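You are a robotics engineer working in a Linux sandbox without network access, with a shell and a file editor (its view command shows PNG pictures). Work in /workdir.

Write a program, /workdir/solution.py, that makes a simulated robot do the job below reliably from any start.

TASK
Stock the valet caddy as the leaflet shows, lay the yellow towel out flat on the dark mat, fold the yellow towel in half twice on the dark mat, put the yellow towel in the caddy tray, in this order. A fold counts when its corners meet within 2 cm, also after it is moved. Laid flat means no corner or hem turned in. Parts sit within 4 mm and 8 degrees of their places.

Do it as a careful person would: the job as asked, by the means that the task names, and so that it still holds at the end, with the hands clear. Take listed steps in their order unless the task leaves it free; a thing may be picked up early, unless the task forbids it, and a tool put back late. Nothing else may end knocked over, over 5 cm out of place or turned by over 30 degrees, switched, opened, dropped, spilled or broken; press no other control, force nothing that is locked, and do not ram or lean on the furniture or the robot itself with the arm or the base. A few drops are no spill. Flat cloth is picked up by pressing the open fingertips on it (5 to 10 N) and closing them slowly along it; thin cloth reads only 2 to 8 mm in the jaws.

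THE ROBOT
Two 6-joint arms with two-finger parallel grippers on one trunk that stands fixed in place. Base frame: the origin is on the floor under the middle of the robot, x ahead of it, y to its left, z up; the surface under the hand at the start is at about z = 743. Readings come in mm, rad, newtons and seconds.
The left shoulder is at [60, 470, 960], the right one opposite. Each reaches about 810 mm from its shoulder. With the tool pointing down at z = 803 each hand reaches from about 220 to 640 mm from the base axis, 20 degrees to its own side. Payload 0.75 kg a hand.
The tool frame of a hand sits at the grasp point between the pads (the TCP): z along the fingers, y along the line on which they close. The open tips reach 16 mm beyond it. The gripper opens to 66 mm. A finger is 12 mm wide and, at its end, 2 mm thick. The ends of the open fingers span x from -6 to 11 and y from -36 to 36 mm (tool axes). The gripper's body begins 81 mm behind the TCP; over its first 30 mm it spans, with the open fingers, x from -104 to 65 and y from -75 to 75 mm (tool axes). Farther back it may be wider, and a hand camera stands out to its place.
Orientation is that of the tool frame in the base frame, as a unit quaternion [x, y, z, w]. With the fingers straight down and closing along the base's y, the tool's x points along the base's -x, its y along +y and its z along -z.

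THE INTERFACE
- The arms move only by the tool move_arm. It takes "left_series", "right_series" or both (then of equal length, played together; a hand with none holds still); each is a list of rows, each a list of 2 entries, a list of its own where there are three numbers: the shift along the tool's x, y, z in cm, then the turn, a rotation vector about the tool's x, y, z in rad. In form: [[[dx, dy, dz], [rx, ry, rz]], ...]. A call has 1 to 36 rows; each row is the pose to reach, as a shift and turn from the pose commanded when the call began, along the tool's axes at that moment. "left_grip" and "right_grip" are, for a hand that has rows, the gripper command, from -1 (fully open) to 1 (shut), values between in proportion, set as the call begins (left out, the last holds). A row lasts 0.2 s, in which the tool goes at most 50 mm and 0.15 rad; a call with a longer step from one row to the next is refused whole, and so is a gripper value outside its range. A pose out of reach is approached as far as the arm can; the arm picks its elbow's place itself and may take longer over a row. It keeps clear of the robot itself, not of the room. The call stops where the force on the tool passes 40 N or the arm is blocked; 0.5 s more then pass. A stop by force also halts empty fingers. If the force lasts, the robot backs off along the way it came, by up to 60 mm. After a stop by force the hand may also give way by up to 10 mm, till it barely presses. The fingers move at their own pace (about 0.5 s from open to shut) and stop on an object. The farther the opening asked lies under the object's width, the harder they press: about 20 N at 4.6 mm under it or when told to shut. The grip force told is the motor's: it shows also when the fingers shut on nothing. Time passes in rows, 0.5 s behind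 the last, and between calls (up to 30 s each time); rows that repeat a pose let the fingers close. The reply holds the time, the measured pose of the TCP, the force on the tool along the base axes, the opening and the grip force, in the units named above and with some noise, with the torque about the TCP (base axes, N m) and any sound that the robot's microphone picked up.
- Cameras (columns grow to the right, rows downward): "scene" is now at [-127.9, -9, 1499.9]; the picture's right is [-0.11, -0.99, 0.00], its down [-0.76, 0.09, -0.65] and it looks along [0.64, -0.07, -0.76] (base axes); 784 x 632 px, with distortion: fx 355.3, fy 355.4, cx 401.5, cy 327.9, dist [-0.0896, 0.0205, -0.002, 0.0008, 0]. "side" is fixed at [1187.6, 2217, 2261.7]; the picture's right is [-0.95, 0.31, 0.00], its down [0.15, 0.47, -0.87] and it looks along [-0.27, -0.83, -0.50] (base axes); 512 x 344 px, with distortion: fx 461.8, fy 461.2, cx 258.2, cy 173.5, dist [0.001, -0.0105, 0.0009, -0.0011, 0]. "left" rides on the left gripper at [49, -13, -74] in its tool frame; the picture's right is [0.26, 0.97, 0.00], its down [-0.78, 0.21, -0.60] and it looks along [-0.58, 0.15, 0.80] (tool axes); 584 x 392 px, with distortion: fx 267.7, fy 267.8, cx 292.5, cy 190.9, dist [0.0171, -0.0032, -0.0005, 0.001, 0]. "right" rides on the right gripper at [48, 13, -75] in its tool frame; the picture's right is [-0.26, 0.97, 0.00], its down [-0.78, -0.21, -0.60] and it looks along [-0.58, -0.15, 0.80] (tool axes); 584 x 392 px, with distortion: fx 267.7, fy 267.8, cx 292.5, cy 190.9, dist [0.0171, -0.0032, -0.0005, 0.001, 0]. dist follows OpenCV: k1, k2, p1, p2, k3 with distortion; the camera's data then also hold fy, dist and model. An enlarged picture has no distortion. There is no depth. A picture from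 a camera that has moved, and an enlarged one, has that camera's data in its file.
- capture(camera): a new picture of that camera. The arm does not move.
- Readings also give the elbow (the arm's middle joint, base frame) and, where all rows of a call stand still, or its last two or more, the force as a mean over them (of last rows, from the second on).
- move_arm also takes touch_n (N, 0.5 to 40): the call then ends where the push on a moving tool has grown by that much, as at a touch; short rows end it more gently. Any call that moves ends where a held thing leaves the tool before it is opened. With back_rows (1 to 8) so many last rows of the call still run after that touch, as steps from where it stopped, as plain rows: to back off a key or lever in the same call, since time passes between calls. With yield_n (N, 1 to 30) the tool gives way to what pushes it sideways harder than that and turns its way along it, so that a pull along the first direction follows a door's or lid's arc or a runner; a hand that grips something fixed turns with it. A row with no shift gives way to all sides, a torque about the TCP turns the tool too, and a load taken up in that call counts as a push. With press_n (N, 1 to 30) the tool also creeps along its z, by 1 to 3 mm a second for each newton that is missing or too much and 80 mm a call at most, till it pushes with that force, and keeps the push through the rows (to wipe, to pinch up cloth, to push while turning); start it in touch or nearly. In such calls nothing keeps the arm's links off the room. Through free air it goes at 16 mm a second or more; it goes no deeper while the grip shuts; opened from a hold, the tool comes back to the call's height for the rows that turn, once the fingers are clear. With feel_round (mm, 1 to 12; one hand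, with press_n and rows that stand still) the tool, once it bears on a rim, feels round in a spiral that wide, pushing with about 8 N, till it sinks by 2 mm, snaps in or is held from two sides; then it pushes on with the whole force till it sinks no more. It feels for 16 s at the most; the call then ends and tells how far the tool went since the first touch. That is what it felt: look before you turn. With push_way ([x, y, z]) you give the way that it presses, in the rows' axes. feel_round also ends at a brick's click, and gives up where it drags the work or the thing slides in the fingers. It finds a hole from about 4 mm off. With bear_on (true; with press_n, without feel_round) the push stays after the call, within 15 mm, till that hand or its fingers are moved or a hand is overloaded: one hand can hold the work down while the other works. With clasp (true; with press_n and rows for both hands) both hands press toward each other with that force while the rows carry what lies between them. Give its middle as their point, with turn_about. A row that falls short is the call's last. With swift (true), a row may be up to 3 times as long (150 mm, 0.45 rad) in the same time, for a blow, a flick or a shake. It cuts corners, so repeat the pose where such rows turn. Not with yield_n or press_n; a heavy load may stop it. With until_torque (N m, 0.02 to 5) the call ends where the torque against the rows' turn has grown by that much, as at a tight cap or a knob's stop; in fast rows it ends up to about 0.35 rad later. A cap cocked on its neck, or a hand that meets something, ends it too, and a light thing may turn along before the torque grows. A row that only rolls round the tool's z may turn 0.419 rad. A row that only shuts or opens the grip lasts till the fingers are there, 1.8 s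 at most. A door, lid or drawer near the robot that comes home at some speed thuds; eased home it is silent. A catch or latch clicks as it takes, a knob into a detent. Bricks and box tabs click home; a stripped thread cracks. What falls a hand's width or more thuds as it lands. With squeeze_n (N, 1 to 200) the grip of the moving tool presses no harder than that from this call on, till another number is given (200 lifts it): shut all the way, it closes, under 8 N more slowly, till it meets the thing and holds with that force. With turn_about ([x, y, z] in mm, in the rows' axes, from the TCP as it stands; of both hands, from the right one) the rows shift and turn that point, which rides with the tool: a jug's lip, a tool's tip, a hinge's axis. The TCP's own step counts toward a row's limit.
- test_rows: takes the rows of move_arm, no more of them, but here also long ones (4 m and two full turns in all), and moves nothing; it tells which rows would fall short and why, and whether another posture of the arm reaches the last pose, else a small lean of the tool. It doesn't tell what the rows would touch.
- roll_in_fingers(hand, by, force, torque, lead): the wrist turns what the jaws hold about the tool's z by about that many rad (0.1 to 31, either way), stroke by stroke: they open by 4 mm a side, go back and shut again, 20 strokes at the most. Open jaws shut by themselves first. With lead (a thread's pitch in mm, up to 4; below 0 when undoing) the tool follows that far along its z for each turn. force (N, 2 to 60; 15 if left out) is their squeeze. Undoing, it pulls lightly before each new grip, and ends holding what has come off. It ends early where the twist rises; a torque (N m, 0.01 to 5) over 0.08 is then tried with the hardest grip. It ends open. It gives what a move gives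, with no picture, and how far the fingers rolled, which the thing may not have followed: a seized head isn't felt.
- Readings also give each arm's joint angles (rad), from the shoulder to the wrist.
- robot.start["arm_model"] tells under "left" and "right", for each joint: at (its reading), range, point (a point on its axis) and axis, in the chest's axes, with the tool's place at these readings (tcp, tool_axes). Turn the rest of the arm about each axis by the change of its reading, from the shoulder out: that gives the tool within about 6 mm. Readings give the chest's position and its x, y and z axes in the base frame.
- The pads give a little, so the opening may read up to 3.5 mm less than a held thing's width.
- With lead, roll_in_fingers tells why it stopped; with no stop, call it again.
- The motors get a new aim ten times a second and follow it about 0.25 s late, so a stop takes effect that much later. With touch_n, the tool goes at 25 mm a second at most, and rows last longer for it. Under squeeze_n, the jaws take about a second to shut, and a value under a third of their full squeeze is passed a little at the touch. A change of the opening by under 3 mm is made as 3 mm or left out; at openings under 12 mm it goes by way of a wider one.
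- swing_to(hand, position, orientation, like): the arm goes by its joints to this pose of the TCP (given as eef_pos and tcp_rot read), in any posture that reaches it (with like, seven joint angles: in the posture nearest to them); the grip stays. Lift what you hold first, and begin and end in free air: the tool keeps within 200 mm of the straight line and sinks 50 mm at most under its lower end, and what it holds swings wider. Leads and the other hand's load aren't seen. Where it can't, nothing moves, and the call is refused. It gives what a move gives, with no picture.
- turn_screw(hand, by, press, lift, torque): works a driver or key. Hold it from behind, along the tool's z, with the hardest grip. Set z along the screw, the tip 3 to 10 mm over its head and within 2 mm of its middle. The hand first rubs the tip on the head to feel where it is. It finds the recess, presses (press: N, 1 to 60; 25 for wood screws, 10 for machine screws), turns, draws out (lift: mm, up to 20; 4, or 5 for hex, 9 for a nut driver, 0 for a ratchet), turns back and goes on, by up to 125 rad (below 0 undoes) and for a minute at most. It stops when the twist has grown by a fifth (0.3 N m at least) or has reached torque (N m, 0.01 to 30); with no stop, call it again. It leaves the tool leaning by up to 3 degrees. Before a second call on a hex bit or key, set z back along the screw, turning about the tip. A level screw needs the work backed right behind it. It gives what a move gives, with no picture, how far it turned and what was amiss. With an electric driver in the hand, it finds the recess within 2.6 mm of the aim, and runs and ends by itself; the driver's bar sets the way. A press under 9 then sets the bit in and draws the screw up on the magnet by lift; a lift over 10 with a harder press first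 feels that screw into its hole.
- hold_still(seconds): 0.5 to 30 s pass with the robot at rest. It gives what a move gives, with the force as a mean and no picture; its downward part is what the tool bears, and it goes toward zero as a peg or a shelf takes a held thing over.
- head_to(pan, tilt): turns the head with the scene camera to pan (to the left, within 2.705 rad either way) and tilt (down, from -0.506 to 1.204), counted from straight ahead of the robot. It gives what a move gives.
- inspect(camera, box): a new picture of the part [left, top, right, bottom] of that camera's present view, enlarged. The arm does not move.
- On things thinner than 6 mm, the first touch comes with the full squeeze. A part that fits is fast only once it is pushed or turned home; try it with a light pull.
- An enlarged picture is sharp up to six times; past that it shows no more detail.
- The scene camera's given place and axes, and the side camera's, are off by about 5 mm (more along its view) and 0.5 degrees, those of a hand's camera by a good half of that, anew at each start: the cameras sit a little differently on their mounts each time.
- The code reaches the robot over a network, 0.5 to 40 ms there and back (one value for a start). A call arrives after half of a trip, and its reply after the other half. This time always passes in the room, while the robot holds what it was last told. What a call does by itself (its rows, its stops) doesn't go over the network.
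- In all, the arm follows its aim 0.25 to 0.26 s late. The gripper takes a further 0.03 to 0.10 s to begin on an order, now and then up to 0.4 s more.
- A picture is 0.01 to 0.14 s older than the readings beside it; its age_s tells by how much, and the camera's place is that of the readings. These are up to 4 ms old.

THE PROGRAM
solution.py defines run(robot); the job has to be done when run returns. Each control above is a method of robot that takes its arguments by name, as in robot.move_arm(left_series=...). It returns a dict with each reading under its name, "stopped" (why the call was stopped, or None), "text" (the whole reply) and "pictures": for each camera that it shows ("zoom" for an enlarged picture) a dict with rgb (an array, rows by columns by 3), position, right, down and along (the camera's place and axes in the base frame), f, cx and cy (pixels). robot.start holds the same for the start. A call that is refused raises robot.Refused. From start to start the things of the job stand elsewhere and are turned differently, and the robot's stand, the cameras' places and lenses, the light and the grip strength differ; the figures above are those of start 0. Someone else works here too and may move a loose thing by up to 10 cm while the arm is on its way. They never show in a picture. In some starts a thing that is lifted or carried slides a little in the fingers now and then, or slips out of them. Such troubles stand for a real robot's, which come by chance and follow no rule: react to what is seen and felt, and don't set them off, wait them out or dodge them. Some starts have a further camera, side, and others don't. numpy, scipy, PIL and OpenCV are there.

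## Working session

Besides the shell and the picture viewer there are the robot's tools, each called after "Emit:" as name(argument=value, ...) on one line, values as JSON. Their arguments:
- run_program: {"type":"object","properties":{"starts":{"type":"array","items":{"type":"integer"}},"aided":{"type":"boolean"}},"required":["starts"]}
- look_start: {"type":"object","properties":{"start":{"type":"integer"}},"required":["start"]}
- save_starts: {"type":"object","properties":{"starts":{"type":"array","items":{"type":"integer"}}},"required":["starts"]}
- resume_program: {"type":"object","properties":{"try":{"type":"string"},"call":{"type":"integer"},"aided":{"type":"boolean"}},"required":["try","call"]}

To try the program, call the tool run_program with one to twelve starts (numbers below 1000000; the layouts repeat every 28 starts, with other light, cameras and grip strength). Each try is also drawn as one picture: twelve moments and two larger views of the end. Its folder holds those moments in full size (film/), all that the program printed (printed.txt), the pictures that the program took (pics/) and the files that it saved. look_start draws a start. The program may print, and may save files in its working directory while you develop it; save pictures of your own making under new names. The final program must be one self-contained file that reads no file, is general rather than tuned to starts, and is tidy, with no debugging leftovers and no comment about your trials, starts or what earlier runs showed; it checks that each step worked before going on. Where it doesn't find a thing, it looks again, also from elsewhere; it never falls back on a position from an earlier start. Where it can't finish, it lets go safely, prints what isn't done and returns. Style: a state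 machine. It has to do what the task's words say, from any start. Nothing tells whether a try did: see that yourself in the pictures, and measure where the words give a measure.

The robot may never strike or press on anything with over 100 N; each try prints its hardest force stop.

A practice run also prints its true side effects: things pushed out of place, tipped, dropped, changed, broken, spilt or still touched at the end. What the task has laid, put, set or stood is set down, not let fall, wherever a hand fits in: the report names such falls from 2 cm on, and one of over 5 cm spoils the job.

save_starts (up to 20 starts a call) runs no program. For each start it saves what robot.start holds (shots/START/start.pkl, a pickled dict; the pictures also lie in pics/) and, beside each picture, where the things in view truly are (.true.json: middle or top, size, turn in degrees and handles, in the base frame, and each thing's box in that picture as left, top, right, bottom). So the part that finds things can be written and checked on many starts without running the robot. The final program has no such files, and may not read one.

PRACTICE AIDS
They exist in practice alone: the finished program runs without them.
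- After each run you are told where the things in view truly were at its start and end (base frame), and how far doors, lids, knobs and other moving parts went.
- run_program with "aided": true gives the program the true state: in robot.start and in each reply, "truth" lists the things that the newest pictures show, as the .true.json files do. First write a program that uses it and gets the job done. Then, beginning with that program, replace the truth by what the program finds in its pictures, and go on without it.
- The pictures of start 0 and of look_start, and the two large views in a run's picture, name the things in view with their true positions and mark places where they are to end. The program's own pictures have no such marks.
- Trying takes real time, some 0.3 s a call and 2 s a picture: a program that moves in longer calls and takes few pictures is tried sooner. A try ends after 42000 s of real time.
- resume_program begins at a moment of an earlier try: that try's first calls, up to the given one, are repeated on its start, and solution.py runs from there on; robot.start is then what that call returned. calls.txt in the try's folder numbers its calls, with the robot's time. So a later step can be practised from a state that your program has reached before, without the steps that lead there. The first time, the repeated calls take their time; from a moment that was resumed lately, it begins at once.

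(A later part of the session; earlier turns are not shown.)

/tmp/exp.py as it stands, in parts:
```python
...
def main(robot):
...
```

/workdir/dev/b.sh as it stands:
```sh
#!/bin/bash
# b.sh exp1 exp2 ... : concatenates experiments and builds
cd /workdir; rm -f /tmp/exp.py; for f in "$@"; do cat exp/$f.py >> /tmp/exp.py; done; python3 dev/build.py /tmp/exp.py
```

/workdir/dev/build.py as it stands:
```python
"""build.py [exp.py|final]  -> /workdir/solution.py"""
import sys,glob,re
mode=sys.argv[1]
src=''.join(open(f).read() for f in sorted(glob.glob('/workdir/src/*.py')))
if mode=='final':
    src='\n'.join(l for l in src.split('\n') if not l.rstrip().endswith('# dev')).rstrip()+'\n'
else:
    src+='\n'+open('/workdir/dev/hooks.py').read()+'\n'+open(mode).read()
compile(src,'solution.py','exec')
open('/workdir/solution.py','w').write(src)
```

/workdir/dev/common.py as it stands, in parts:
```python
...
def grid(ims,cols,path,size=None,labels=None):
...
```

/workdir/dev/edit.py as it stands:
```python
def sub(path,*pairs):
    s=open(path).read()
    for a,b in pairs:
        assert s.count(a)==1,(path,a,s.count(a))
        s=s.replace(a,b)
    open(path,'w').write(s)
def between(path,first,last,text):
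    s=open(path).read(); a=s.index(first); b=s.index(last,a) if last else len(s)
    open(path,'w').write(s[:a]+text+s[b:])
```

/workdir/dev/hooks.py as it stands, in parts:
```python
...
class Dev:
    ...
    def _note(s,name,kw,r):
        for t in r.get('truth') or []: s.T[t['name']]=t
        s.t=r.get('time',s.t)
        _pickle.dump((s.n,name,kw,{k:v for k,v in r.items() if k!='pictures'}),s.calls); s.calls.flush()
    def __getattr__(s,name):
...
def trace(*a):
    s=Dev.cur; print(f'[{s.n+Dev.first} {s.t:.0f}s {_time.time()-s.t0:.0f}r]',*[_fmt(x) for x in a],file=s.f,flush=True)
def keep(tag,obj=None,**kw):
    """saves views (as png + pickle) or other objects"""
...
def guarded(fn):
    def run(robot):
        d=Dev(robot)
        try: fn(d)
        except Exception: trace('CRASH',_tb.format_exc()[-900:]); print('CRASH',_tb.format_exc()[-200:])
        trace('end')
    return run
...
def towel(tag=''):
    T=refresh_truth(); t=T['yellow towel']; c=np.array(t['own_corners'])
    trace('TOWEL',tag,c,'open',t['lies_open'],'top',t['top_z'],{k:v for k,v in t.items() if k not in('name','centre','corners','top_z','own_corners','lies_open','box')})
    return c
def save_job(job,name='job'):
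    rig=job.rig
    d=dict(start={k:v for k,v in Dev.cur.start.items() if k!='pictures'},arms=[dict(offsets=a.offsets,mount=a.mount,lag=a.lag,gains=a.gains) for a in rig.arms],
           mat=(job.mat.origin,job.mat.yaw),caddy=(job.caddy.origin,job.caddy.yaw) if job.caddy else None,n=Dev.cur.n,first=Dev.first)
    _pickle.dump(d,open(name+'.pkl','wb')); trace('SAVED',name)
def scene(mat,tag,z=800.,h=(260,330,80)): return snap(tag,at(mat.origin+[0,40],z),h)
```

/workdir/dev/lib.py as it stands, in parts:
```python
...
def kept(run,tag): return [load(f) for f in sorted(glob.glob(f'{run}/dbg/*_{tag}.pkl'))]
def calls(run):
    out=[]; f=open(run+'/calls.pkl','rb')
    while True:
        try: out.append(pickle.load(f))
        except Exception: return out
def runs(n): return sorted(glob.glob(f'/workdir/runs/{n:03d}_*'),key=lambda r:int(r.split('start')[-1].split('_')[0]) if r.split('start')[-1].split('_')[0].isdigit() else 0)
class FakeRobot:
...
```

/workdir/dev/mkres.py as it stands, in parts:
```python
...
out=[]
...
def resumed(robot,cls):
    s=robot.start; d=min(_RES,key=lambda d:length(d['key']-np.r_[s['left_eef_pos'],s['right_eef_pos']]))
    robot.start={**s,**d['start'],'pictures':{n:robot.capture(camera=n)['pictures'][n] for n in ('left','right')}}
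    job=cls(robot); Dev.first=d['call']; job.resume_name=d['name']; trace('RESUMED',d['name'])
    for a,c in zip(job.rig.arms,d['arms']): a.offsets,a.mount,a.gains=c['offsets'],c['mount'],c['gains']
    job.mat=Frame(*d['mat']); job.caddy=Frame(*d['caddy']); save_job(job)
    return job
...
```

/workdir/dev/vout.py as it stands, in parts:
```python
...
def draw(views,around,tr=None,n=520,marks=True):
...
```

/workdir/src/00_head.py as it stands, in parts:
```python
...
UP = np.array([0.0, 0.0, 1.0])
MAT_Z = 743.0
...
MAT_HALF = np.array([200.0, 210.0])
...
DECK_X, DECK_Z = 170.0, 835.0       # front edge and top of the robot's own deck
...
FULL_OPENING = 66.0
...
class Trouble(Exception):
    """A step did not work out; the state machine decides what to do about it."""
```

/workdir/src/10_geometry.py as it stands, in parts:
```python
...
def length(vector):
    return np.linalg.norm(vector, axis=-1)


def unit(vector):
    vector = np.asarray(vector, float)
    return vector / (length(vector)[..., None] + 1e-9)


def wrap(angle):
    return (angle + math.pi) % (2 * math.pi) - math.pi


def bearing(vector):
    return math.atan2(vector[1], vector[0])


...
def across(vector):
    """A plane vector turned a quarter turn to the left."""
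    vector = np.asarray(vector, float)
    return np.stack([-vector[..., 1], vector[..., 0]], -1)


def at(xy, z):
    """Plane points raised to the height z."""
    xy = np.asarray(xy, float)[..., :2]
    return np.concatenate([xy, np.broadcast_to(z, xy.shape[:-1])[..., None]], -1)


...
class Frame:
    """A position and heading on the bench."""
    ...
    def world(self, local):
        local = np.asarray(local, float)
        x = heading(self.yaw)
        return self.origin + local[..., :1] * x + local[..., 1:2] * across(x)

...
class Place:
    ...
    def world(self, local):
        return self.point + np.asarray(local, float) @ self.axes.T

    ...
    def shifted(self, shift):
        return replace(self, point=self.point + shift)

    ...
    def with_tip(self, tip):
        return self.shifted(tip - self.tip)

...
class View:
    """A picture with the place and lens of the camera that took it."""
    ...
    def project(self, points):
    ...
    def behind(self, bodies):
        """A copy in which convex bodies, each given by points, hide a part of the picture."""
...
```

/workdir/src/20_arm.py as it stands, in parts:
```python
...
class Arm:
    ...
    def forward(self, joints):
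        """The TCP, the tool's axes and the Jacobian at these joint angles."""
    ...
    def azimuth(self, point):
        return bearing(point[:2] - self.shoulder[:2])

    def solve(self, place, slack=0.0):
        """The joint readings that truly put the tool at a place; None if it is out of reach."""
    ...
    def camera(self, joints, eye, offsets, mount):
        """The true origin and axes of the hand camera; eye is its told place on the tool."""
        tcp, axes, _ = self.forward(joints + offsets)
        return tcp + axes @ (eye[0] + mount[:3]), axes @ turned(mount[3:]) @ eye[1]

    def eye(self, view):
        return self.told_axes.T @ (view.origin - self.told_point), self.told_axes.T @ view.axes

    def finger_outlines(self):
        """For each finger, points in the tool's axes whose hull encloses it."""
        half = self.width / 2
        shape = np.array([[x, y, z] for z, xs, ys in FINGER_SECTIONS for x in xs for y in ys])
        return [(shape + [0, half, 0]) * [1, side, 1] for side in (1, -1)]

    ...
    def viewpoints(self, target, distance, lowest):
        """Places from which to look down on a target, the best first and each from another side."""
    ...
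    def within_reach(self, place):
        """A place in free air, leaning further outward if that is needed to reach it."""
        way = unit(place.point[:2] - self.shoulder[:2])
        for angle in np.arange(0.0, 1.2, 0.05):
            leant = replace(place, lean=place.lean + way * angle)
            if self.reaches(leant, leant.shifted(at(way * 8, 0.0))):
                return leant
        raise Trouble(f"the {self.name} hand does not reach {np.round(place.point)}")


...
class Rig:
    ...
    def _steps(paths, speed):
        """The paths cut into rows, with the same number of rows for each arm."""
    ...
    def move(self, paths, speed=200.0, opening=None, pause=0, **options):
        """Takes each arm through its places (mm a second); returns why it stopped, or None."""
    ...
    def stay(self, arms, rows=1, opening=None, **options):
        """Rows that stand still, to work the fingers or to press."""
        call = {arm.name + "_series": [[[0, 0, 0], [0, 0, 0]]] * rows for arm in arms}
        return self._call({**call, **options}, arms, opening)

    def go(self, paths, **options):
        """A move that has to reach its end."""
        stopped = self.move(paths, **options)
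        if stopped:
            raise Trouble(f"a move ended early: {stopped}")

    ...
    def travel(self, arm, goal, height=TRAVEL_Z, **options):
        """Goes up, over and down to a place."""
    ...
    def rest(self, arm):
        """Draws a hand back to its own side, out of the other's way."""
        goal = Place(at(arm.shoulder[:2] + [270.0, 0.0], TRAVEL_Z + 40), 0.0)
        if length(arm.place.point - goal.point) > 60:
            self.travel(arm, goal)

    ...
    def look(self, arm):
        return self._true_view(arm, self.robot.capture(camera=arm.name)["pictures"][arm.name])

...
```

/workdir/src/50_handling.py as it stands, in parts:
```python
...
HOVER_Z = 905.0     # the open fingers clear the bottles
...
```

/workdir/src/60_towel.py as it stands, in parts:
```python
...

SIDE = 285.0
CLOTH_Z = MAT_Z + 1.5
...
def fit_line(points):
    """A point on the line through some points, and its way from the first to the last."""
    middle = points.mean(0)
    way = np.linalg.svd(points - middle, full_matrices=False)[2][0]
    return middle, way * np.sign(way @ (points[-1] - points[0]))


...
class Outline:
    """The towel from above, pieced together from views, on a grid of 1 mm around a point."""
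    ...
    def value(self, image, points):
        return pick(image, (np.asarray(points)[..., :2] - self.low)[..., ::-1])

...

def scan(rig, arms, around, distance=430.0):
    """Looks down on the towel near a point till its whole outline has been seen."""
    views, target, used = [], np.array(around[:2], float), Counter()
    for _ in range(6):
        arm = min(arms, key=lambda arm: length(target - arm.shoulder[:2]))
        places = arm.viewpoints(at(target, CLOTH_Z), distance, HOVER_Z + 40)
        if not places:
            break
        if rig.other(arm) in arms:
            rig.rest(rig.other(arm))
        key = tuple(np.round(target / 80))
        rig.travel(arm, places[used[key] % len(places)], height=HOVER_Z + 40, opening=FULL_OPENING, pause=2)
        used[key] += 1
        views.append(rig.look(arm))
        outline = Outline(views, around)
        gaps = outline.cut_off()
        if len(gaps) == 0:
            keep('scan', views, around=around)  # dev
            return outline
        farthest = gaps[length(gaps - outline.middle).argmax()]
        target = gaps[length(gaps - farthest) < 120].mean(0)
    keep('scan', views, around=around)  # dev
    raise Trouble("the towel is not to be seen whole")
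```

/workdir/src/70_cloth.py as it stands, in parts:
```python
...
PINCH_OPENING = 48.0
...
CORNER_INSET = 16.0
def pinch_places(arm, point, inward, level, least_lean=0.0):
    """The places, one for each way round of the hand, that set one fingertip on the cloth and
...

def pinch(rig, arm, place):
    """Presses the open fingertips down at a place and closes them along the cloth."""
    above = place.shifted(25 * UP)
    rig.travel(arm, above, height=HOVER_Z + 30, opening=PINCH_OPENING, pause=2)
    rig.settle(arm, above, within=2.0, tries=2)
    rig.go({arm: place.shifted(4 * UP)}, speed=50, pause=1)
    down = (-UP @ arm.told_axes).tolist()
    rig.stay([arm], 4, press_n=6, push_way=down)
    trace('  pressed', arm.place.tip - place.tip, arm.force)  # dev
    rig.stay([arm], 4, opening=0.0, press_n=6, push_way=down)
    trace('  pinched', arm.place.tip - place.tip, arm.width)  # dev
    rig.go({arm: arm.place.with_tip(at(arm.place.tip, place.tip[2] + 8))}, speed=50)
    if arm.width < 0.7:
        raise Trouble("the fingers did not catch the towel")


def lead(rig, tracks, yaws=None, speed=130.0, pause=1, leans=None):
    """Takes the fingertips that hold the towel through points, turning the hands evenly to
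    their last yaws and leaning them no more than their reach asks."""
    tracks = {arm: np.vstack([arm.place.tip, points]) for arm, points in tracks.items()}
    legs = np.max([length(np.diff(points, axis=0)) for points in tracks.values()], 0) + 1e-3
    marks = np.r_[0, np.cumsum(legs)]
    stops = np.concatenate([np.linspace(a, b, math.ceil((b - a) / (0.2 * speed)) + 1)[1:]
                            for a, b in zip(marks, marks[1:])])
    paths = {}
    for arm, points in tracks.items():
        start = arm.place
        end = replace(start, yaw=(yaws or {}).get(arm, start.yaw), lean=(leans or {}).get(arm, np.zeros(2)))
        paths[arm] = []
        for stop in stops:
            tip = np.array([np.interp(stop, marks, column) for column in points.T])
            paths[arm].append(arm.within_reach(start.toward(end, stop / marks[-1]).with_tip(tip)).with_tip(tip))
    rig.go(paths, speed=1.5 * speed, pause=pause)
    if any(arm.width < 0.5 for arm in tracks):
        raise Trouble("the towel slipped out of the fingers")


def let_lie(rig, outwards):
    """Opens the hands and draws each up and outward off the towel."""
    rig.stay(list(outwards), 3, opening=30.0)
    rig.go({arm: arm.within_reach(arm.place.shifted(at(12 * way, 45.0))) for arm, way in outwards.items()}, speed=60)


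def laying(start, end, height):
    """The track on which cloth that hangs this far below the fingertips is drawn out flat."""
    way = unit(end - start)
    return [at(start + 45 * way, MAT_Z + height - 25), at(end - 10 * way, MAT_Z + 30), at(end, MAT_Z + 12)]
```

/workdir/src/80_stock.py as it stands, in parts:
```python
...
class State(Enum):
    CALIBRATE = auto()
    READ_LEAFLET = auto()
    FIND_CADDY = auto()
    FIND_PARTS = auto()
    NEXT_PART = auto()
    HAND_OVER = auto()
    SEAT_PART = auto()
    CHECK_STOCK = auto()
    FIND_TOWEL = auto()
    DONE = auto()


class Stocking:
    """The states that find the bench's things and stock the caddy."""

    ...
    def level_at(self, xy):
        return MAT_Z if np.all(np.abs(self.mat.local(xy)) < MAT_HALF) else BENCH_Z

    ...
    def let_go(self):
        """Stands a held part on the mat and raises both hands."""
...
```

View /workdir/view/a.png

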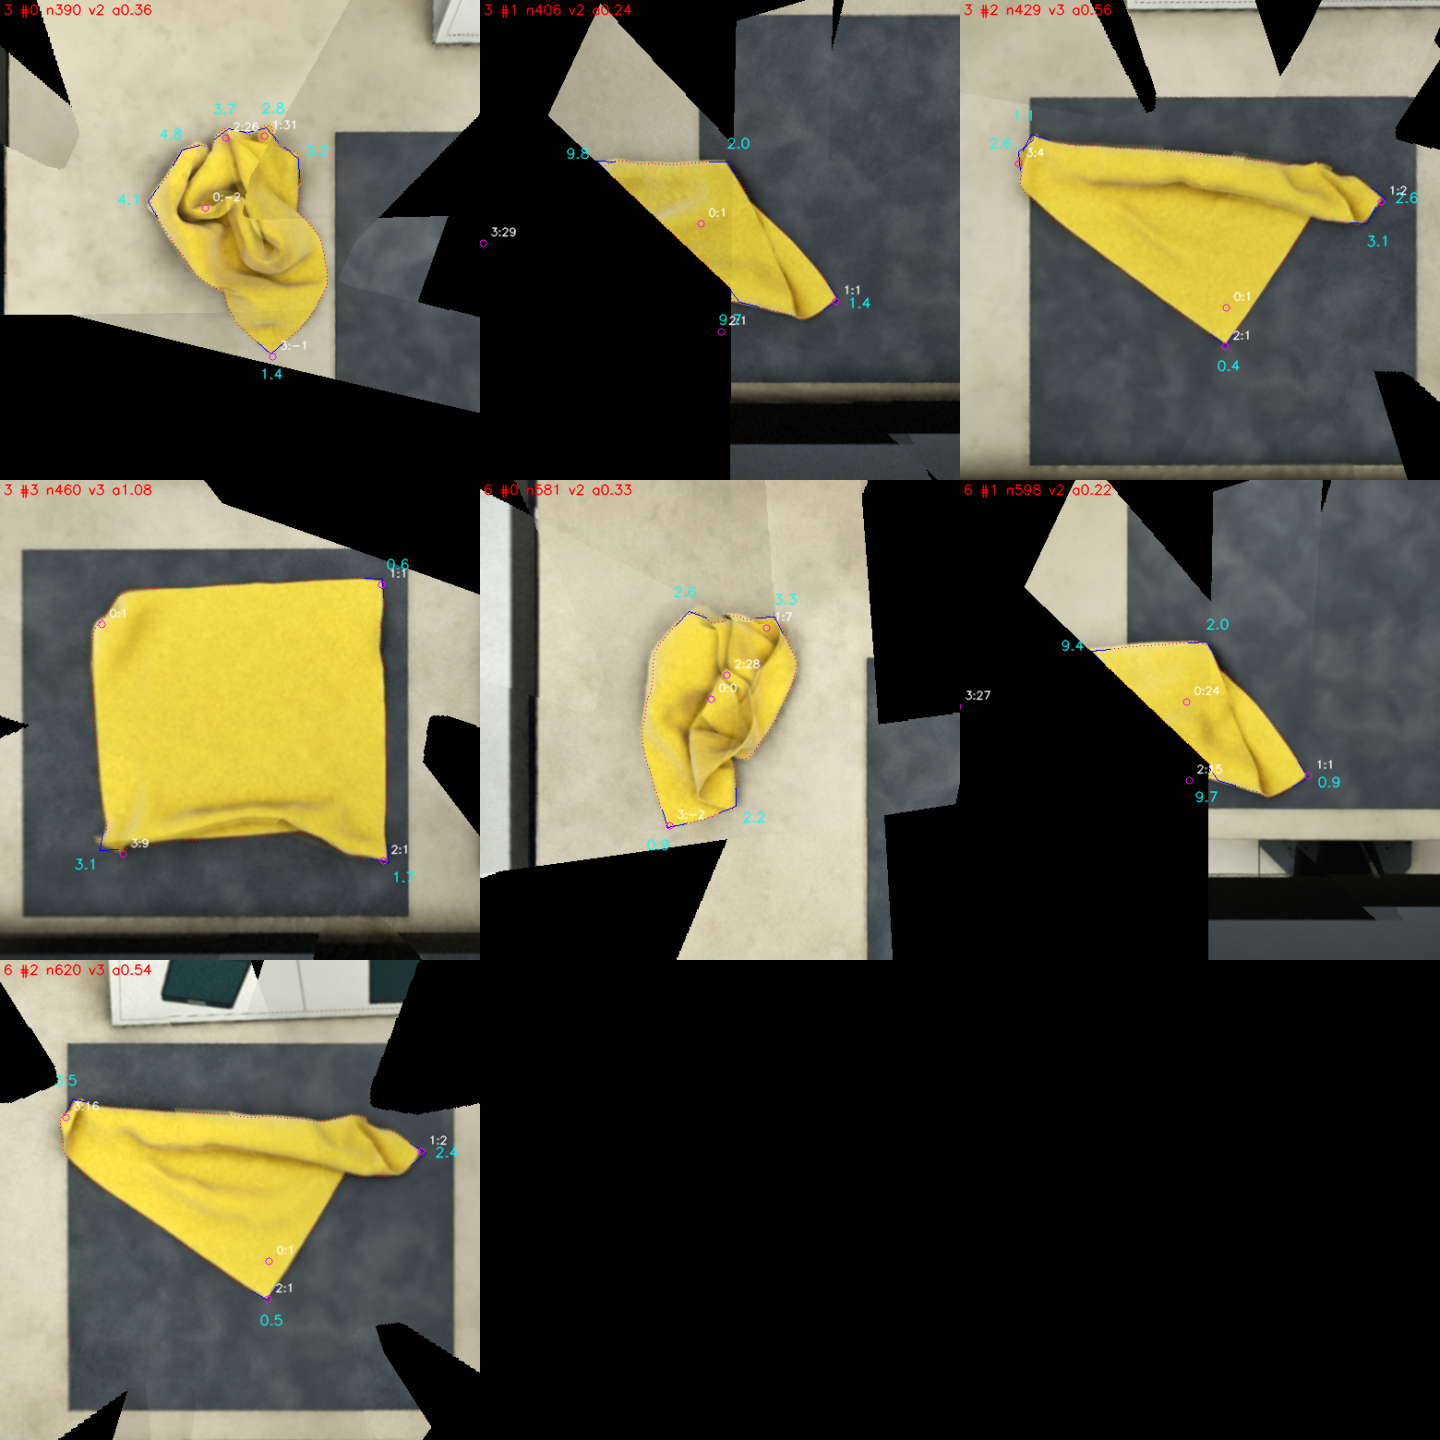

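```bash
cd /workdir/dev && cat > t.py <<'E'
from lib import *
cs=calls('../runs/019_start6')
for c in cs[620:629]:
    r=c[3]; k=c[2]
    if 'left_eef_pos' not in r: continue
    s=k.get('left_series'); print(c[0],c[1],len(s) if s else '',np.array(s[-1]).ravel() if s else '',{a:b for a,b in k.items() if 'series' not in a})
    print('    ',r['left_eef_pos'],r['left_joint angles'],r['left_contact_force'],r['stopped'])
print(cs[626][3]['text'][:900])
print(cs[0][3]['arm_model']['left']['range'])
E
python3 t.py; cat lag.py | head -30
```

```text
621 move_arm   {}
     [324.3, 467.6, 1058.1] [-0.007, -0.335, 0.0, 1.923, 0.021, 1.52, 0.033] [5.1, -1.2, 1.5] None
622 move_arm 21 [ -1.75 -42.65  30.09  -0.08   0.04  -1.77] {'left_grip': -0.4545454545454546}
     [369.5, 39.0, 768.1] [0.941, 0.876, 0.0, 1.176, 0.023, 1.11, 2.744] [1.7, -2.5, 2.6] None
623 move_arm 4 [ 0.31 -0.73 -0.32  0.    0.    0.  ] {}
     [373.3, 40.4, 766.1] [0.934, 0.89, 0.0, 1.155, 0.023, 1.124, 2.738] [-7.3, 10.5, 1.5] None
624 move_arm 4 [ 0.28  0.09  0.07  0.   -0.   -0.  ] {}
     [375.1, 37.9, 765.6] [0.934, 0.901, 0.0, 1.134, 0.023, 1.133, 2.738] [-7.4, 10.0, 1.3] None
625 move_arm 3 [ 0.65 -0.03 -1.91  0.05  0.06  0.  ] {}
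     [374.9, 34.4, 767.4] [0.942, 0.876, 0.0, 1.178, 0.007, 1.07, 2.745] [8.5, -10.6, -2.4] None
626 move_arm 4 [0 0 0 0 0 0] {'press_n': 6, 'push_way': [-0.017187540633370475, 0.0007921631856162362, 0.9998519695057183]}
     [376.9, 31.5, 766.8] [0.942, 0.874, 0.0, 1.182, 0.007, 1.045, 2.745] [3.1, -3.8, 0.2] None
627 move_arm 4 [0 0 0 0 0 0] {'press_n': 6, 'push_way': [-0.017187540633370475, 0.0007921631856162362, 0.9998519695057183], 'left_grip': 1.0}
     [377.8, 30.0, 764.7] [0.944, 0.878, 0.0, 1.183, 0.005, 1.031, 2.749] [-2.1, 4.1, 3.2] None
628 move_arm 1 [-0.05  0.02 -0.06 -0.   -0.    0.  ] {}
     [377.8, 29.9, 764.7] [0.944, 0.878, 0.0, 1.183, 0.005, 1.031, 2.749] [-3.6, 4.1, 2.3] None
time: 999.9
left_eef_pos: [376.9, 31.5, 766.8]
left_tcp_rot: [0.786, -0.618, 0.017, 0.008]
left_contact_force: [3.1, -3.8, 0.2]
left_mean force: [5.9, -7.39, -1.87]
left_torque: [0.15, 0.19, 0.02]
left_width: 47.9
left_grip_force: 0.1
left_joint angles: [0.942, 0.874, 0.0, 1.182, 0.007, 1.045, 2.745]
left_elbow: [217.8, 253.0, 1106.9]
right_eef_pos: [326.0, -479.7, 1053.9]
right_tcp_rot: [0.002, 0.999, -0.029, 0.017]
right_contact_force: [6.6, 0.7, 3.2]
right_mean force: [7.25, 0.59, 2.84]
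right_torque: [0.04, -0.13, -0.05]
right_width: 66.1
right_grip_force: 0.1
right_joint angles: [0.007, -0.328, 0.0, 1.934, -0.058, 1.504, 0.014]
right_elbow: [20.0, -469.9, 1263.1]
left joints allow a turn about the tool's z of: [5.76, -0.175]
chest position: [-0.1, 0.1, 960.0]
chest axes: [[1.0, 0.0, 0.0], [0.0, 1.0, 0.0], [0.0, 0.0, 1.0]]
head pan, tilt: [-0.005, 0.864]
[[-3.05433, 3.05433], [-1.81514, 1.22173], [0.0, 0.0], [0.03491, 3.10669], [-3.05433, 3.05433], [-1.8326, 2.19911], [-3.05433, 3.05433]]
import sys; sys.path.insert(0,'/workdir/dev')
from common import *
np.set_printoptions(linewidth=200,suppress=True)
I=(0,1,3,4,5,6)
def fk(m,q):
    R=np.eye(3); t=np.zeros(3); ax=[]; pt=[]
    for k,i in enumerate(I):
        a=np.array(m['axis'][i]); a/=np.linalg.norm(a); p=np.array(m['point'][i])+[0,0,960]
        ax.append(R@a); pt.append(R@p+t)
        Ri=Rot.from_rotvec(a*(q[k]-m['at'][i])).as_matrix(); t=R@(p-Ri@p)+t; R=R@Ri
    return R@(np.array(m['tcp'])+[0,0,960])+t,R@np.array(m['tool_axes']).T,np.array(ax),np.array(pt)
def ik(m,p,R,q):
    q=q.copy()
    for _ in range(20):
        a,b,ax,pt=fk(m,q); J=np.array([np.r_[np.cross(x,a-c),x] for x,c in zip(ax,pt)]).T
        q+=np.linalg.solve(J,np.r_[p-a,Rot.from_matrix(R@b.T).as_rotvec()])
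    return q
if __name__=='__main__':
  for run,h in (('runs/006_start6','right'),('runs/006_start1','right')):
    L=pickle.load(open(run+'/log.pkl','rb')); M=L[0]['read']['arm_model'][h]
    for e in L:
        if e.get('tag')=='cal' and e['kw']['camera']==h and e['n']<90:
            q=np.array(e['read'][h+'_joint angles'])[list(I)]; p,R=e['cmd'][h]
            qc=ik(M,p,R,q); qp=ik(M,np.array([p[0],p[1],max(p[2],960)]),R,q)
            print(e['n'],'cmd-read mrad',((qc-q)*1000).round(0),'last move',((qc-qp)*1000).round(0)[:3],((qc-qp)*1000).round(0)[4],'q',q.round(2), e['read']['text'].count('out of'))
```

```bash
cd /workdir && python3 - <<'E'
import sys; sys.path.insert(0,'dev')
from edit import *
sub('src/60_towel.py',('SIDE = 285.0','SIDE = 300.0'),
('''def scan(rig''','''def glance(rig, arm, target):
    """The towel's outline near a point, as one hand sees it from two sides."""
    views = []
    for place in arm.viewpoints(at(target, CLOTH_Z), 330, HOVER_Z + 20)[:2]:
        rig.travel(arm, place, height=HOVER_Z + 40, opening=FULL_OPENING, pause=2)
        views.append(rig.look(arm))
    keep('scan', views, around=target)  # dev
    outline = Outline(views, target)
    if len(outline.border) == 0:
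        raise Trouble("the towel is not where it was laid")
    return outline


def scan(rig'''))
between('src/70_cloth.py','def pinch(rig','def lead(','''def pinch(rig, arm, place, opening=PINCH_OPENING):
    """Presses the open fingertips down at a place and closes them along the cloth."""
    rig.travel(arm, arm.within_reach(place.shifted(55 * UP)), height=HOVER_Z + 30, opening=opening, pause=1)
    rig.go({arm: place.shifted(32 * UP)}, speed=60, pause=2)
    for height in (20, 10, 3):
        if arm.place.tip[2] > place.tip[2] + height + 3:
            rig.move({arm: arm.place.with_tip(place.tip + height * UP)}, speed=40, pause=2)
        trace('  down', arm.place.tip - place.tip, (arm.place.lean - place.lean) * 1000)  # dev
    down = (-UP @ arm.told_axes).tolist()
    for _ in range(4):
        before = arm.place.tip[2]
        rig.stay([arm], 6, press_n=6, push_way=down)
        trace('  pressed', arm.place.tip - place.tip, arm.force)  # dev
        if arm.force[2] > 5 and (arm.place.tip[2] > before - 0.7 or arm.place.tip[2] < place.tip[2] + 1):
            break
    rig.stay([arm], 4, opening=0.0, press_n=6, push_way=down)
    trace('  pinched', arm.place.tip - place.tip, arm.width)  # dev
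    rig.go({arm: arm.place.with_tip(at(arm.place.tip, place.tip[2] + 10))}, speed=50)
    if arm.width < 0.7:
        raise Trouble("the fingers did not catch the towel")


''')
between('src/70_cloth.py','def laying(',None,'''def span(rig):
    return float(length(rig.left.place.tip - rig.right.place.tip))


def abreast(rig, middles, width, way=np.array([0.0, 1.0])):
    """Tracks for both hands, a width apart about the middles, the left one along the way."""
    return {arm: np.asarray(middles) + arm.side * width / 2 * at(way, 0.0) for arm in rig.arms}


def stretch(rig, most):
    """Draws the right hand away from the left till the towel between them is just taut."""
    left, right = rig.arms
    way, pulls = unit(right.place.tip - left.place.tip), []
    while span(rig) < most:
        rig.go({right: right.place.shifted(8 * way)}, speed=40, pause=1)
        pulls.append((left.force - right.force) @ way / 2)
        trace('  stretch', span(rig), pulls[-1])  # dev
        if pulls[-1] > min(pulls) + 3.0:
            break
    return span(rig) - 8


def laying(start, end, drop):
    """The track on which cloth that hangs this far below the fingertips is drawn out flat, its
    low end trailing from the first touch on."""
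    way, slide = unit(end - start), length(end - start) - drop
    curve = [(0.29, 0.6, 0.87), (0.55, 0.75, 0.68), (0.81, 0.85, 0.41), (0.94, 0.95, 0.21), (1.0, 1.0, 0.05)]
    return np.array([at(start + (a * drop + b * slide) * way, MAT_Z + c * drop) for a, b, c in curve])


''')
open('src/90_towel_job.py','w').write('''HEM_GRIP = 22.0         # a pinch holds the cloth about this far from its edge
ALONG_Y = np.array([0.0, 1.0])


def hand_turned(arm, places, turn):
    """Of the places for a pinch, the one from which the wrist best makes a turn."""
    if not places:
        raise Trouble(f"the {arm.name} hand does not reach the towel")
    return min(places, key=lambda place: max(abs(place.yaw - arm.azimuth(place.point)),
                                             abs(place.yaw + turn + 0.8 * arm.side)))


class Job(Stocking):
    """The further states, which spread, fold and stow the towel."""

    def __init__(self, robot):
        super().__init__(robot)
        self.towel = None       # its outline as last seen
        self.turns = {}         # for each hand that holds the towel, the yaw at which to lay it

    @property
    def near_edge(self):
        """The middle of the near hem of the towel as it is to lie: on the mat and in reach."""
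        x, y = self.mat.origin
        return np.array([max(x - MAT_HALF[0] + 20, DECK_X + 75), np.clip(0.0, y - 35, y + 35)])

    def find_towel(self):
        around = self.towel.middle if self.towel else self.mat.world([100.0, 370.0])
        self.towel = scan(self.rig, self.rig.arms, around, 430 if self.towel else 330)
        towel('scan')  # dev
        return State.DRAW_OUT

    def draw_out(self):
        """Hangs the towel from its best corner and draws it out along the bench."""
        rig, left = self.rig, self.rig.left
        corner = next(corner for corner in self.towel.corners()
                      if pinch_places(left, corner.point, corner.inward, CLOTH_Z))
        trace('corner', corner.point, corner.flaw, corner.parts)  # dev
        turn = wrap(-math.pi / 2 - bearing(corner.inward))
        level = self.level_at(corner.point) + 1.5
        place = hand_turned(left, pinch_places(left, corner.point, corner.inward, level), turn + 0.4)
        rig.rest(rig.right)
        pinch(rig, left, place)
        drop = math.sqrt(2) * SIDE - HEM_GRIP
        start = np.array([max(self.mat.origin[0] - 100, 340), max(self.mat.origin[1] - 130, -130)])
        lead(rig, {left: [at(place.tip[:2] + 50 * corner.inward, MAT_Z + drop + 15)]}, speed=160)
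        lead(rig, {left: [at(start, MAT_Z + drop + 15)]}, {left: place.yaw + turn}, pause=4)
        track = [at(start + [0, y], MAT_Z + z) for y, z in ((100, drop - 45), (470, 40), (530, 25))]
        lead(rig, {left: track})
        towel('kite')  # dev
        return State.DOUBLE

    def double(self):
        """Takes a hem near the towel's far tip with the other hand and lays the towel down
        doubled, so that a corner next to the first one stands out."""
        rig, (left, right) = self.rig, self.rig.arms
        held = left.place.tip[:2]
        outline = glance(rig, right, held - [0, SIDE * 1.25])
        tip = length(outline.border - held).argmax()
        axis, options = unit(held - outline.border[tip]), []
        for sign in (1, -1):
            point, way = fit_line(outline.border[(tip + sign * np.arange(55, 86)) % len(outline.border)])
            inward = across(way) * np.sign(outline.value(outline.mask, point + 10 * across(way)) - 0.5)
            places = pinch_places(right, point, inward, CLOTH_Z)
            if places:
                options.append((abs((point - outline.border[tip]) @ across(axis)), places))
        pinch(rig, right, hand_turned(right, max(options, key=lambda option: option[0])[1] if options else [], 0.0))
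        drop, width = 0.77 * SIDE, span(rig) - 2
        middle = at((left.place.tip + right.place.tip) / 2 - [0, 60, 0], MAT_Z + drop + 25)
        start = np.array([self.near_edge[0] - 15, self.near_edge[1] + 20])
        lead(rig, abreast(rig, [middle, at(start + [40, 15], middle[2])], width), pause=1)
        width = stretch(rig, 400.0)
        lead(rig, abreast(rig, [at(start, middle[2] - 10)], width), pause=3)
        towel('hang1')  # dev
        lead(rig, abreast(rig, laying(start, start + [drop + 50, 0], drop), width), speed=110)
        let_lie(rig, {right: -ALONG_Y})
        towel('triangle')  # dev
        return State.TAKE_SECOND

    def take_second(self):
        """Takes the corner next to the one that the left hand holds."""
        rig, (left, right) = self.rig, self.rig.arms
        held = left.place.tip[:2]
        outline = glance(rig, right, held - [0.6 * SIDE, 0.65 * SIDE])
        corners = [corner for corner in outline.corners() if abs(length(corner.point - held) - 0.92 * SIDE) < 45]
        trace('second', [(c.point, c.flaw, c.runs, length(c.point - held)) for c in corners[:2]])  # dev
        if not corners:
            raise Trouble("no second corner of the towel stands out")
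        corner = corners[0]
        hem, inward = sorted(corner.ways, key=lambda way: -way @ (held - corner.point))
        turn = wrap(-bearing(inward))
        place = hand_turned(right, pinch_places(right, corner.point + CORNER_INSET * hem, inward, CLOTH_Z), turn)
        pinch(rig, right, place)
        self.turns = {left: left.place.yaw + math.pi / 4, right: place.yaw + turn}
        self.away = -1.0
        return State.SPREAD

    def spread(self):
        """Lifts the towel by two corners and lays it out flat."""
        rig, (left, right) = self.rig, self.rig.arms
        drop, way = SIDE - HEM_GRIP, unit((left.place.tip - right.place.tip)[:2])
        top, width = MAT_Z + drop + 20, min(span(rig), SIDE - 55)
        end = self.near_edge + [HEM_GRIP, 0]
        start = end + [drop + 50, 0]
        middle = at((left.place.tip + right.place.tip) / 2, top)
        lead(rig, abreast(rig, [middle], width, way))
        lead(rig, abreast(rig, [at(end + [170, 10], top)], width), self.turns)
        width = stretch(rig, SIDE)
        lead(rig, abreast(rig, [at(start, top)], width), pause=4)
        towel('hang2'); scene(self.mat, 'p_hang2', 900., (200, 300, 160))  # dev
        lead(rig, abreast(rig, laying(start, end, drop), width), speed=110)
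        towel('laid2'); trace(left.place.tip, right.place.tip); keep('p_end', [rig.look(left), rig.look(right)])  # dev
        let_lie(rig, {arm: np.array([-1.0, 0.0]) for arm in rig.arms})
        self.towel = scan(rig, rig.arms, end + [drop / 2, 0])
        towel('flat?')  # dev
        return State.DONE


def run_job(job, state):
    while state is not State.DONE:
        try:
            trace('==', state.name)  # dev
            if job.caddy: save_job(job)  # dev
            state = getattr(job, state.name.lower())()
        except Trouble as trouble:
            trace('TROUBLE', trouble)  # dev
            print(state.name, str(trouble)[:60])
            job.failures[state] += 1
            if sum(job.failures.values()) > 5 or state.value > State.CHECK_STOCK.value:
                return
            job.let_go()
            if state in (State.HAND_OVER, State.SEAT_PART, State.CHECK_STOCK):
                state = State.FIND_CADDY


''')
sub('src/80_stock.py',('''    FIND_TOWEL = auto()
''','''    FIND_TOWEL = auto()
    DRAW_OUT = auto()
    DOUBLE = auto()
    TAKE_SECOND = auto()
    SPREAD = auto()
'''))
open('exp/full.py','w').write('''def main(robot): run_job(Job(robot),State.CALIBRATE)
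run=guarded(main)
''')
open('exp/tw.py','w').write('''def main(robot): run_job(resumed(robot,Job),State.FIND_TOWEL)
run=guarded(main)
''')
E
cd dev && python3 mkres.py 019_start3:385 019_start6:576 && cd .. && dev/b.sh res tw
```

```text
(no output)
```

Emit:
resume_program(try="019_start3", call=385, aided=true)

```text
start 3: the program ran to its end; ended at 599 s after 17 calls; force stops 0; side effects: valet towel is still touched; picture: runs/021_start3/film.png
truly, at the start (base frame, mm): valet caddy middle [388.0, -419.0, 760.0], turned -96.0 degrees; glass cleaner bottle middle [223.0, 265.0, 800.0], turned 141.0 degrees; wax bottle middle [310.0, 257.0, 800.0], turned -130.0 degrees; wheel cleaner bottle middle [218.0, 481.0, 800.0], turned -55.0 degrees; touch-up paint stick middle [288.0, 331.0, 782.0], turned -143.0 degrees; lacquer stick middle [192.0, 346.0, 782.0], turned 170.0 degrees; door seal stick middle [320.0, 520.0, 782.0], turned -83.0 degrees; lock oil stick middle [383.0, 431.0, 782.0], turned 105.0 degrees; yellow towel middle [491.0, 307.0, 760.0], its own corners [[504.0, 342.0, 741.0], [582.0, 278.0, 774.0], [580.0, 320.0, 769.0], [343.0, 269.0, 742.0]], 28% lying open; dark mat top [385.0, -10.0, 743.0], turned -90.0 degrees; caddy tray top [329.0, -413.0, 744.0], turned -96.0 degrees
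truly, at the end (base frame, mm): valet caddy middle [388.0, -419.0, 760.0], turned -96.0 degrees; glass cleaner bottle middle [520.0, -364.0, 808.0], turned 83.0 degrees; wax bottle middle [515.0, -432.0, 808.0], turned 149.0 degrees; wheel cleaner bottle middle [507.0, -499.0, 808.0], turned -136.0 degrees; touch-up paint stick middle [463.0, -350.0, 790.0], turned 108.0 degrees; lacquer stick middle [458.0, -399.0, 790.0], turned -147.0 degrees; door seal stick middle [453.0, -451.0, 790.0], turned 128.0 degrees; lock oil stick middle [449.0, -502.0, 790.0], turned -16.0 degrees; yellow towel middle [342.0, -128.0, 957.0], its own corners [[322.0, -113.0, 896.0], [348.0, -186.0, 760.0], [285.0, -148.0, 873.0], [328.0, -128.0, 1152.0]], 13% lying open; dark mat top [385.0, -10.0, 743.0], turned -90.0 degrees; caddy tray top [329.0, -413.0, 744.0], turned -96.0 degrees
DRAW_OUT the left hand does not reach [340. 400. 784.]
```

```bash
cd /workdir; cut -c1-190 runs/021*/log.txt | grep -v SAVED
```

```text
[387 572s 1r] RESUMED 019_start3:385
[387 572s 1r] == FIND_TOWEL
[392 576s 8r] TOWEL scan [[504.0,342.0,741.0],[582.0,278.0,774.0],[580.0,320.0,769.0],[343.0,269.0,742.0]] open 0.28 top 800.00 {}
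[392 576s 8r] == DRAW_OUT
[392 576s 8r] corner [345.5,270.5] 1.55 [0.48,0.00,1.47,0.00]
[395 583s 17r]   down [-0.7,-0.1,20.8] [1.22,-3.48]
[396 584s 21r]   down [-0.9,0.5,8.7] [-2.64,-1.55]
[397 585s 24r]   down [0.92,-0.17,3.34] [-2.32,-4.09]
[398 587s 30r]   pressed [5.0,-1.8,-0.4] [-4.9,2.6,9.5]
[399 588s 36r]   pinched [6.8,-2.2,-0.3] 2.70
[402 599s 75r] TROUBLE the left hand does not reach [340. 400. 784.]
[402 599s 75r] end
```

```bash
cd /workdir && python3 - <<'E'
import sys; sys.path.insert(0,'dev')
from edit import *
sub('src/90_towel_job.py',('''    return min(places, key=lambda place: max(abs(place.yaw - arm.azimuth(place.point)),
                                             abs(place.yaw + turn + 0.8 * arm.side)))
''','''    return min(places, key=lambda place: abs(place.yaw + turn + 0.8 * arm.side))
'''))
E
cat > dev/mock.py <<'E'
"""kinematic dry run: reach and exceptions only"""
from lib import *
import lib
S0=start(0) if callable(start) else None
class MockRig(Rig):
    def __init__(s):
        super().__init__(FakeRobot(S0)); s.polys=[]; s.log=[]; s.maxlean=0; s.moves=0; s.taut=1e9
        for a in s.arms: a.width=66.
        s.pic={a:S0['pictures'][a.name] for a in s.arms}; s.eyes={a:a.eye(View(s.pic[a])) for a in s.arms}
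    def move(s,paths,speed=200.,opening=None,pause=0,**o):
        paths={a:p if isinstance(p,list) else [p] for a,p in paths.items()}
        for a,steps in s._steps(paths,speed).items():
            pl=[a.solve(q,slack=0.1) for q in steps]
            if any(j is None for j in pl): raise Trouble(f'way out of {a.name} reach {[np.round(q.point) for q,j in zip(steps,pl) if j is None][0]}')
            a.joints=pl[-1]; a.told_point,a.told_axes,_=a.forward(a.joints)
            if opening is not None: a.width=max(opening,2.5)
            s.maxlean=max(s.maxlean,*[length(q.lean) for q in steps])
        s.moves+=1; pull=max(0,span(s)-s.taut)*0.6; w=unit(s.right.place.tip-s.left.place.tip); s.left.force=pull*w; s.right.force=-pull*w
    def stay(s,arms,rows=1,opening=None,**o):
        for a in arms:
            if opening is not None: a.width=max(opening,2.5)
            if 'press_n' in o: a.force=np.array([0,0,9.])
    def wait(s,t): pass
    def allows(s,a,p): return True
    def look(s,a):
        v=View(s.pic[a]); v.origin,v.axes=a.camera(a.joints,s.eyes[a],a.offsets,a.mount); v.rgb=np.full_like(v.rgb,70)
        for P in s.polys:
            P=np.array(P,float); Q=np.vstack([np.linspace(p,q,20) for p,q in zip(P,np.roll(P,-1,0))])
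            cv2.fillPoly(v.rgb,[(v.project(at(Q,CLOTH_Z)).clip(-3000,3000)*8).astype(np.int32)],(220,190,40),cv2.LINE_AA,3)
        return v.behind([a.place.world(o) for o in a.finger_outlines()])
for n in ('towel','scene','save_job','report'): setattr(lib,n,lambda *a,**k:None)
def make(mat):
    job=Job.__new__(Job); job.rig=MockRig(); job.mat=Frame(np.array(mat,float),0.); job.towel=None; job.turns={}; job.failures=Counter(); job.seated=[]; job.feet={}
    job.caddy=Frame(job.mat.origin+[0,-410.],0.); return job
MATS=[(385,-10),(385,40),(435,-110),(435,40),(485,-110),(485,-160)]
E
cat > dev/t.py <<'E'
from mock import *
for m in MATS:
  for ang in (0,0.6,-0.6):
    j=make(m); r=j.rig; L,R=r.arms; F=Frame(j.mat.origin+[-30,330],ang)
    try:
        st='find'; r.polys=[F.world([[0,0],[60,60],[200,80],[230,-40],[60,-60]])]; j.find_towel(); st='draw'; j.draw_out()
        t=L.place.tip[:2]; r.polys=[t+np.array([[0,20],[70,-230],[-60,-380],[-130,-310]])]; r.taut=365; st='double'; j.double()
        t=L.place.tip[:2]; r.polys=[t+np.array([[0,22],[0,-380],[-237,-162]])]; r.taut=268; st='second'; j.take_second()
        r.polys=[j.near_edge+np.array([[0,150],[300,150],[300,-150],[0,-150]])]; st='spread'; j.spread(); st='ok'
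    except Trouble as e: st+=' '+str(e)
    print(m,ang,st,'%.2f'%r.maxlean,r.moves)
E
cd dev; python3 t.py
```

```text
(385, -10) 0 ok 1.05 53
(385, -10) 0.6 ok 1.05 52
(385, -10) -0.6 ok 1.05 53
(385, 40) 0 ok 0.85 54
(385, 40) 0.6 ok 0.85 53
(385, 40) -0.6 ok 0.85 54
(435, -110) 0 ok 1.05 49
(435, -110) 0.6 ok 1.05 49
(435, -110) -0.6 ok 1.05 50
(435, 40) 0 ok 0.85 56
(435, 40) 0.6 ok 0.85 55
(435, 40) -0.6 ok 0.85 56
(485, -110) 0 ok 1.15 50
(485, -110) 0.6 ok 1.15 50
(485, -110) -0.6 ok 1.15 51
(485, -160) 0 spread the left hand does not reach [ 655.   10. 1057.] 1.15 43
(485, -160) 0.6 spread the left hand does not reach [ 655.   10. 1057.] 1.15 43
(485, -160) -0.6 spread the left hand does not reach [ 655.   10. 1057.] 1.15 43
```

```bash
cd /workdir && sed -i 's/np.arange(0.0, 1.2, 0.05)/np.arange(0.0, 1.45, 0.05)/' src/20_arm.py && dev/b.sh res tw
```

```text
(no output)
```

Emit:
resume_program(try="019_start3", call=385, aided=true)

```text
start 3: the program ran to its end; ended at 711 s after 84 calls; force stops 0; side effects: none; picture: runs/022_start3/film.png
truly, at the start (base frame, mm): valet caddy middle [388.0, -419.0, 760.0], turned -96.0 degrees; glass cleaner bottle middle [223.0, 265.0, 800.0], turned 141.0 degrees; wax bottle middle [310.0, 257.0, 800.0], turned -130.0 degrees; wheel cleaner bottle middle [218.0, 481.0, 800.0], turned -55.0 degrees; touch-up paint stick middle [288.0, 331.0, 782.0], turned -143.0 degrees; lacquer stick middle [192.0, 346.0, 782.0], turned 170.0 degrees; door seal stick middle [320.0, 520.0, 782.0], turned -83.0 degrees; lock oil stick middle [383.0, 431.0, 782.0], turned 105.0 degrees; yellow towel middle [491.0, 307.0, 760.0], its own corners [[504.0, 342.0, 741.0], [582.0, 278.0, 774.0],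 [580.0, 320.0, 769.0], [343.0, 269.0, 742.0]], 28% lying open; dark mat top [385.0, -10.0, 743.0], turned -90.0 degrees; caddy tray top [329.0, -413.0, 744.0], turned -96.0 degrees
truly, at the end (base frame, mm): valet caddy middle [388.0, -419.0, 760.0], turned -96.0 degrees; glass cleaner bottle middle [520.0, -364.0, 808.0], turned 83.0 degrees; wax bottle middle [515.0, -432.0, 808.0], turned 149.0 degrees; wheel cleaner bottle middle [507.0, -499.0, 808.0], turned -136.0 degrees; touch-up paint stick middle [463.0, -350.0, 790.0], turned 108.0 degrees; lacquer stick middle [458.0, -399.0, 790.0], turned -147.0 degrees; door seal stick middle [453.0, -451.0, 790.0], turned 128.0 degrees; lock oil stick middle [449.0, -502.0, 790.0], turned -16.0 degrees; yellow towel middle [380.0, 7.0, 746.0], its own corners [[532.0, 164.0, 749.0], [536.0, -148.0, 747.0], [239.0, -146.0, 744.0], [263.0, 146.0, 744.0]], 90% lying open; dark mat top [385.0, -10.0, 743.0], turned -90.0 degrees; caddy tray top [329.0, -413.0, 744.0], turned -96.0 degrees
```

```bash
cd /workdir; cut -c1-190 runs/022*/log.txt | grep -v "SAVED\|down"; cd dev; python3 vout.py 22 3 480 all 1,2,3
```

```text
[387 572s 1r] RESUMED 019_start3:385
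[387 572s 1r] == FIND_TOWEL
[392 576s 7r] TOWEL scan [[504.0,342.0,741.0],[582.0,278.0,774.0],[580.0,320.0,769.0],[343.0,269.0,742.0]] open 0.28 top 800.00 {}
[392 576s 7r] == DRAW_OUT
[392 576s 7r] corner [345.4,270.7] 1.65 [0.49,0.00,1.58,0.00]
[398 588s 26r]   pressed [2.04,-0.49,-0.35] [-0.4,-0.1,11.4]
[399 590s 33r]   pinched [2.66,0.37,-0.03] 2.40
[404 606s 99r] TOWEL kite [[409.0,128.0,744.0],[340.0,11.0,744.0],[244.0,130.0,744.0],[337.0,394.0,780.0]] open 0.46 top 785.00 {}
[404 606s 99r] == DOUBLE
[413 623s 161r]   pressed [-2.15,-3.83,1.91] [-7.5,-11.7,10.1]
[414 625s 167r]   pressed [-2.15,-3.83,1.91] [-3.8,-8.4,10.2]
[415 627s 174r]   pinched [-4.41,-0.49,2.04] 7.80
[418 633s 197r]   stretch 336.68 1.55
[419 634s 201r]   stretch 344.63 1.48
[420 635s 204r]   stretch 351.19 2.52
[421 636s 207r]   stretch 358.65 1.68
[422 637s 212r]   stretch 366.21 3.40
[423 638s 216r]   stretch 371.15 4.39
[424 639s 220r]   stretch 377.78 4.88
[426 640s 228r] TOWEL hang1 [[238.0,-13.0,838.0],[191.0,-169.0,973.0],[231.0,-12.0,821.0],[228.0,205.0,999.0]] open 0.22 top 1015.00 {}
[430 648s 259r] TOWEL triangle [[418.0,-4.0,744.0],[469.0,-165.0,744.0],[364.0,-19.0,744.0],[510.0,213.0,754.0]] open 0.41 top 782.00 {}
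[430 648s 259r] == TAKE_SECOND
[434 655s 283r] second [[[365.1,-19.7],0.53,[105.0,267.0],274.39],[[554.3,-104.2],2.37,[103.3,99.1],319.07]]
[440 667s 329r]   pressed [0.28,0.48,0.71] [-10.2,-13.0,10.6]
[441 669s 336r]   pinched [5.2,-0.2,0.7] 7.80
[442 670s 341r] == SPREAD
[445 677s 364r]   stretch 251.84 0.96
[446 678s 367r]   stretch 259.27 -0.07
[447 679s 369r]   stretch 267.52 0.44
[448 680s 372r]   stretch 272.06 2.08
[449 681s 374r]   stretch 275.34 3.13
[451 684s 385r] TOWEL hang2 [[595.0,178.0,778.0],[595.0,-132.0,759.0],[592.0,-148.0,1026.0],[586.0,139.0,1051.0]] open 0.10 top 1058.00 {}
[455 689s 406r] TOWEL laid2 [[532.0,164.0,749.0],[536.0,-148.0,747.0],[261.0,-149.0,762.0],[270.0,138.0,763.0]] open 0.88 top 775.00 {}
[455 689s 406r] [273.0,134.9,756.6] [268.0,-135.6,763.1]
[469 711s 437r] TOWEL flat? [[532.0,164.0,749.0],[536.0,-148.0,747.0],[239.0,-146.0,744.0],[263.0,146.0,744.0]] open 0.90 top 768.00 {}
[469 711s 437r] end
```

```bash
cd /workdir/dev; cat > t.py <<'E'
from vout import *
r=runs(22)[0]; ims=[]
for k in kept(r,'scan')[1:]: ims.append(draw(k['obj'],k['around'],k['truth'])[0])
ims+=[cv2.resize(v.rgb[:,100:492],(520,520)) for v in kept(r,'p_end')[0]['obj']]
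k=kept(r,'scan')[-1]; print(len(k['obj'])); ims.append(cv2.resize(k['obj'][0].rgb,(520,349)))
grid(ims,3,'/workdir/view/a.png',size=(480,480))
E
python3 t.py
```

```text
3
```

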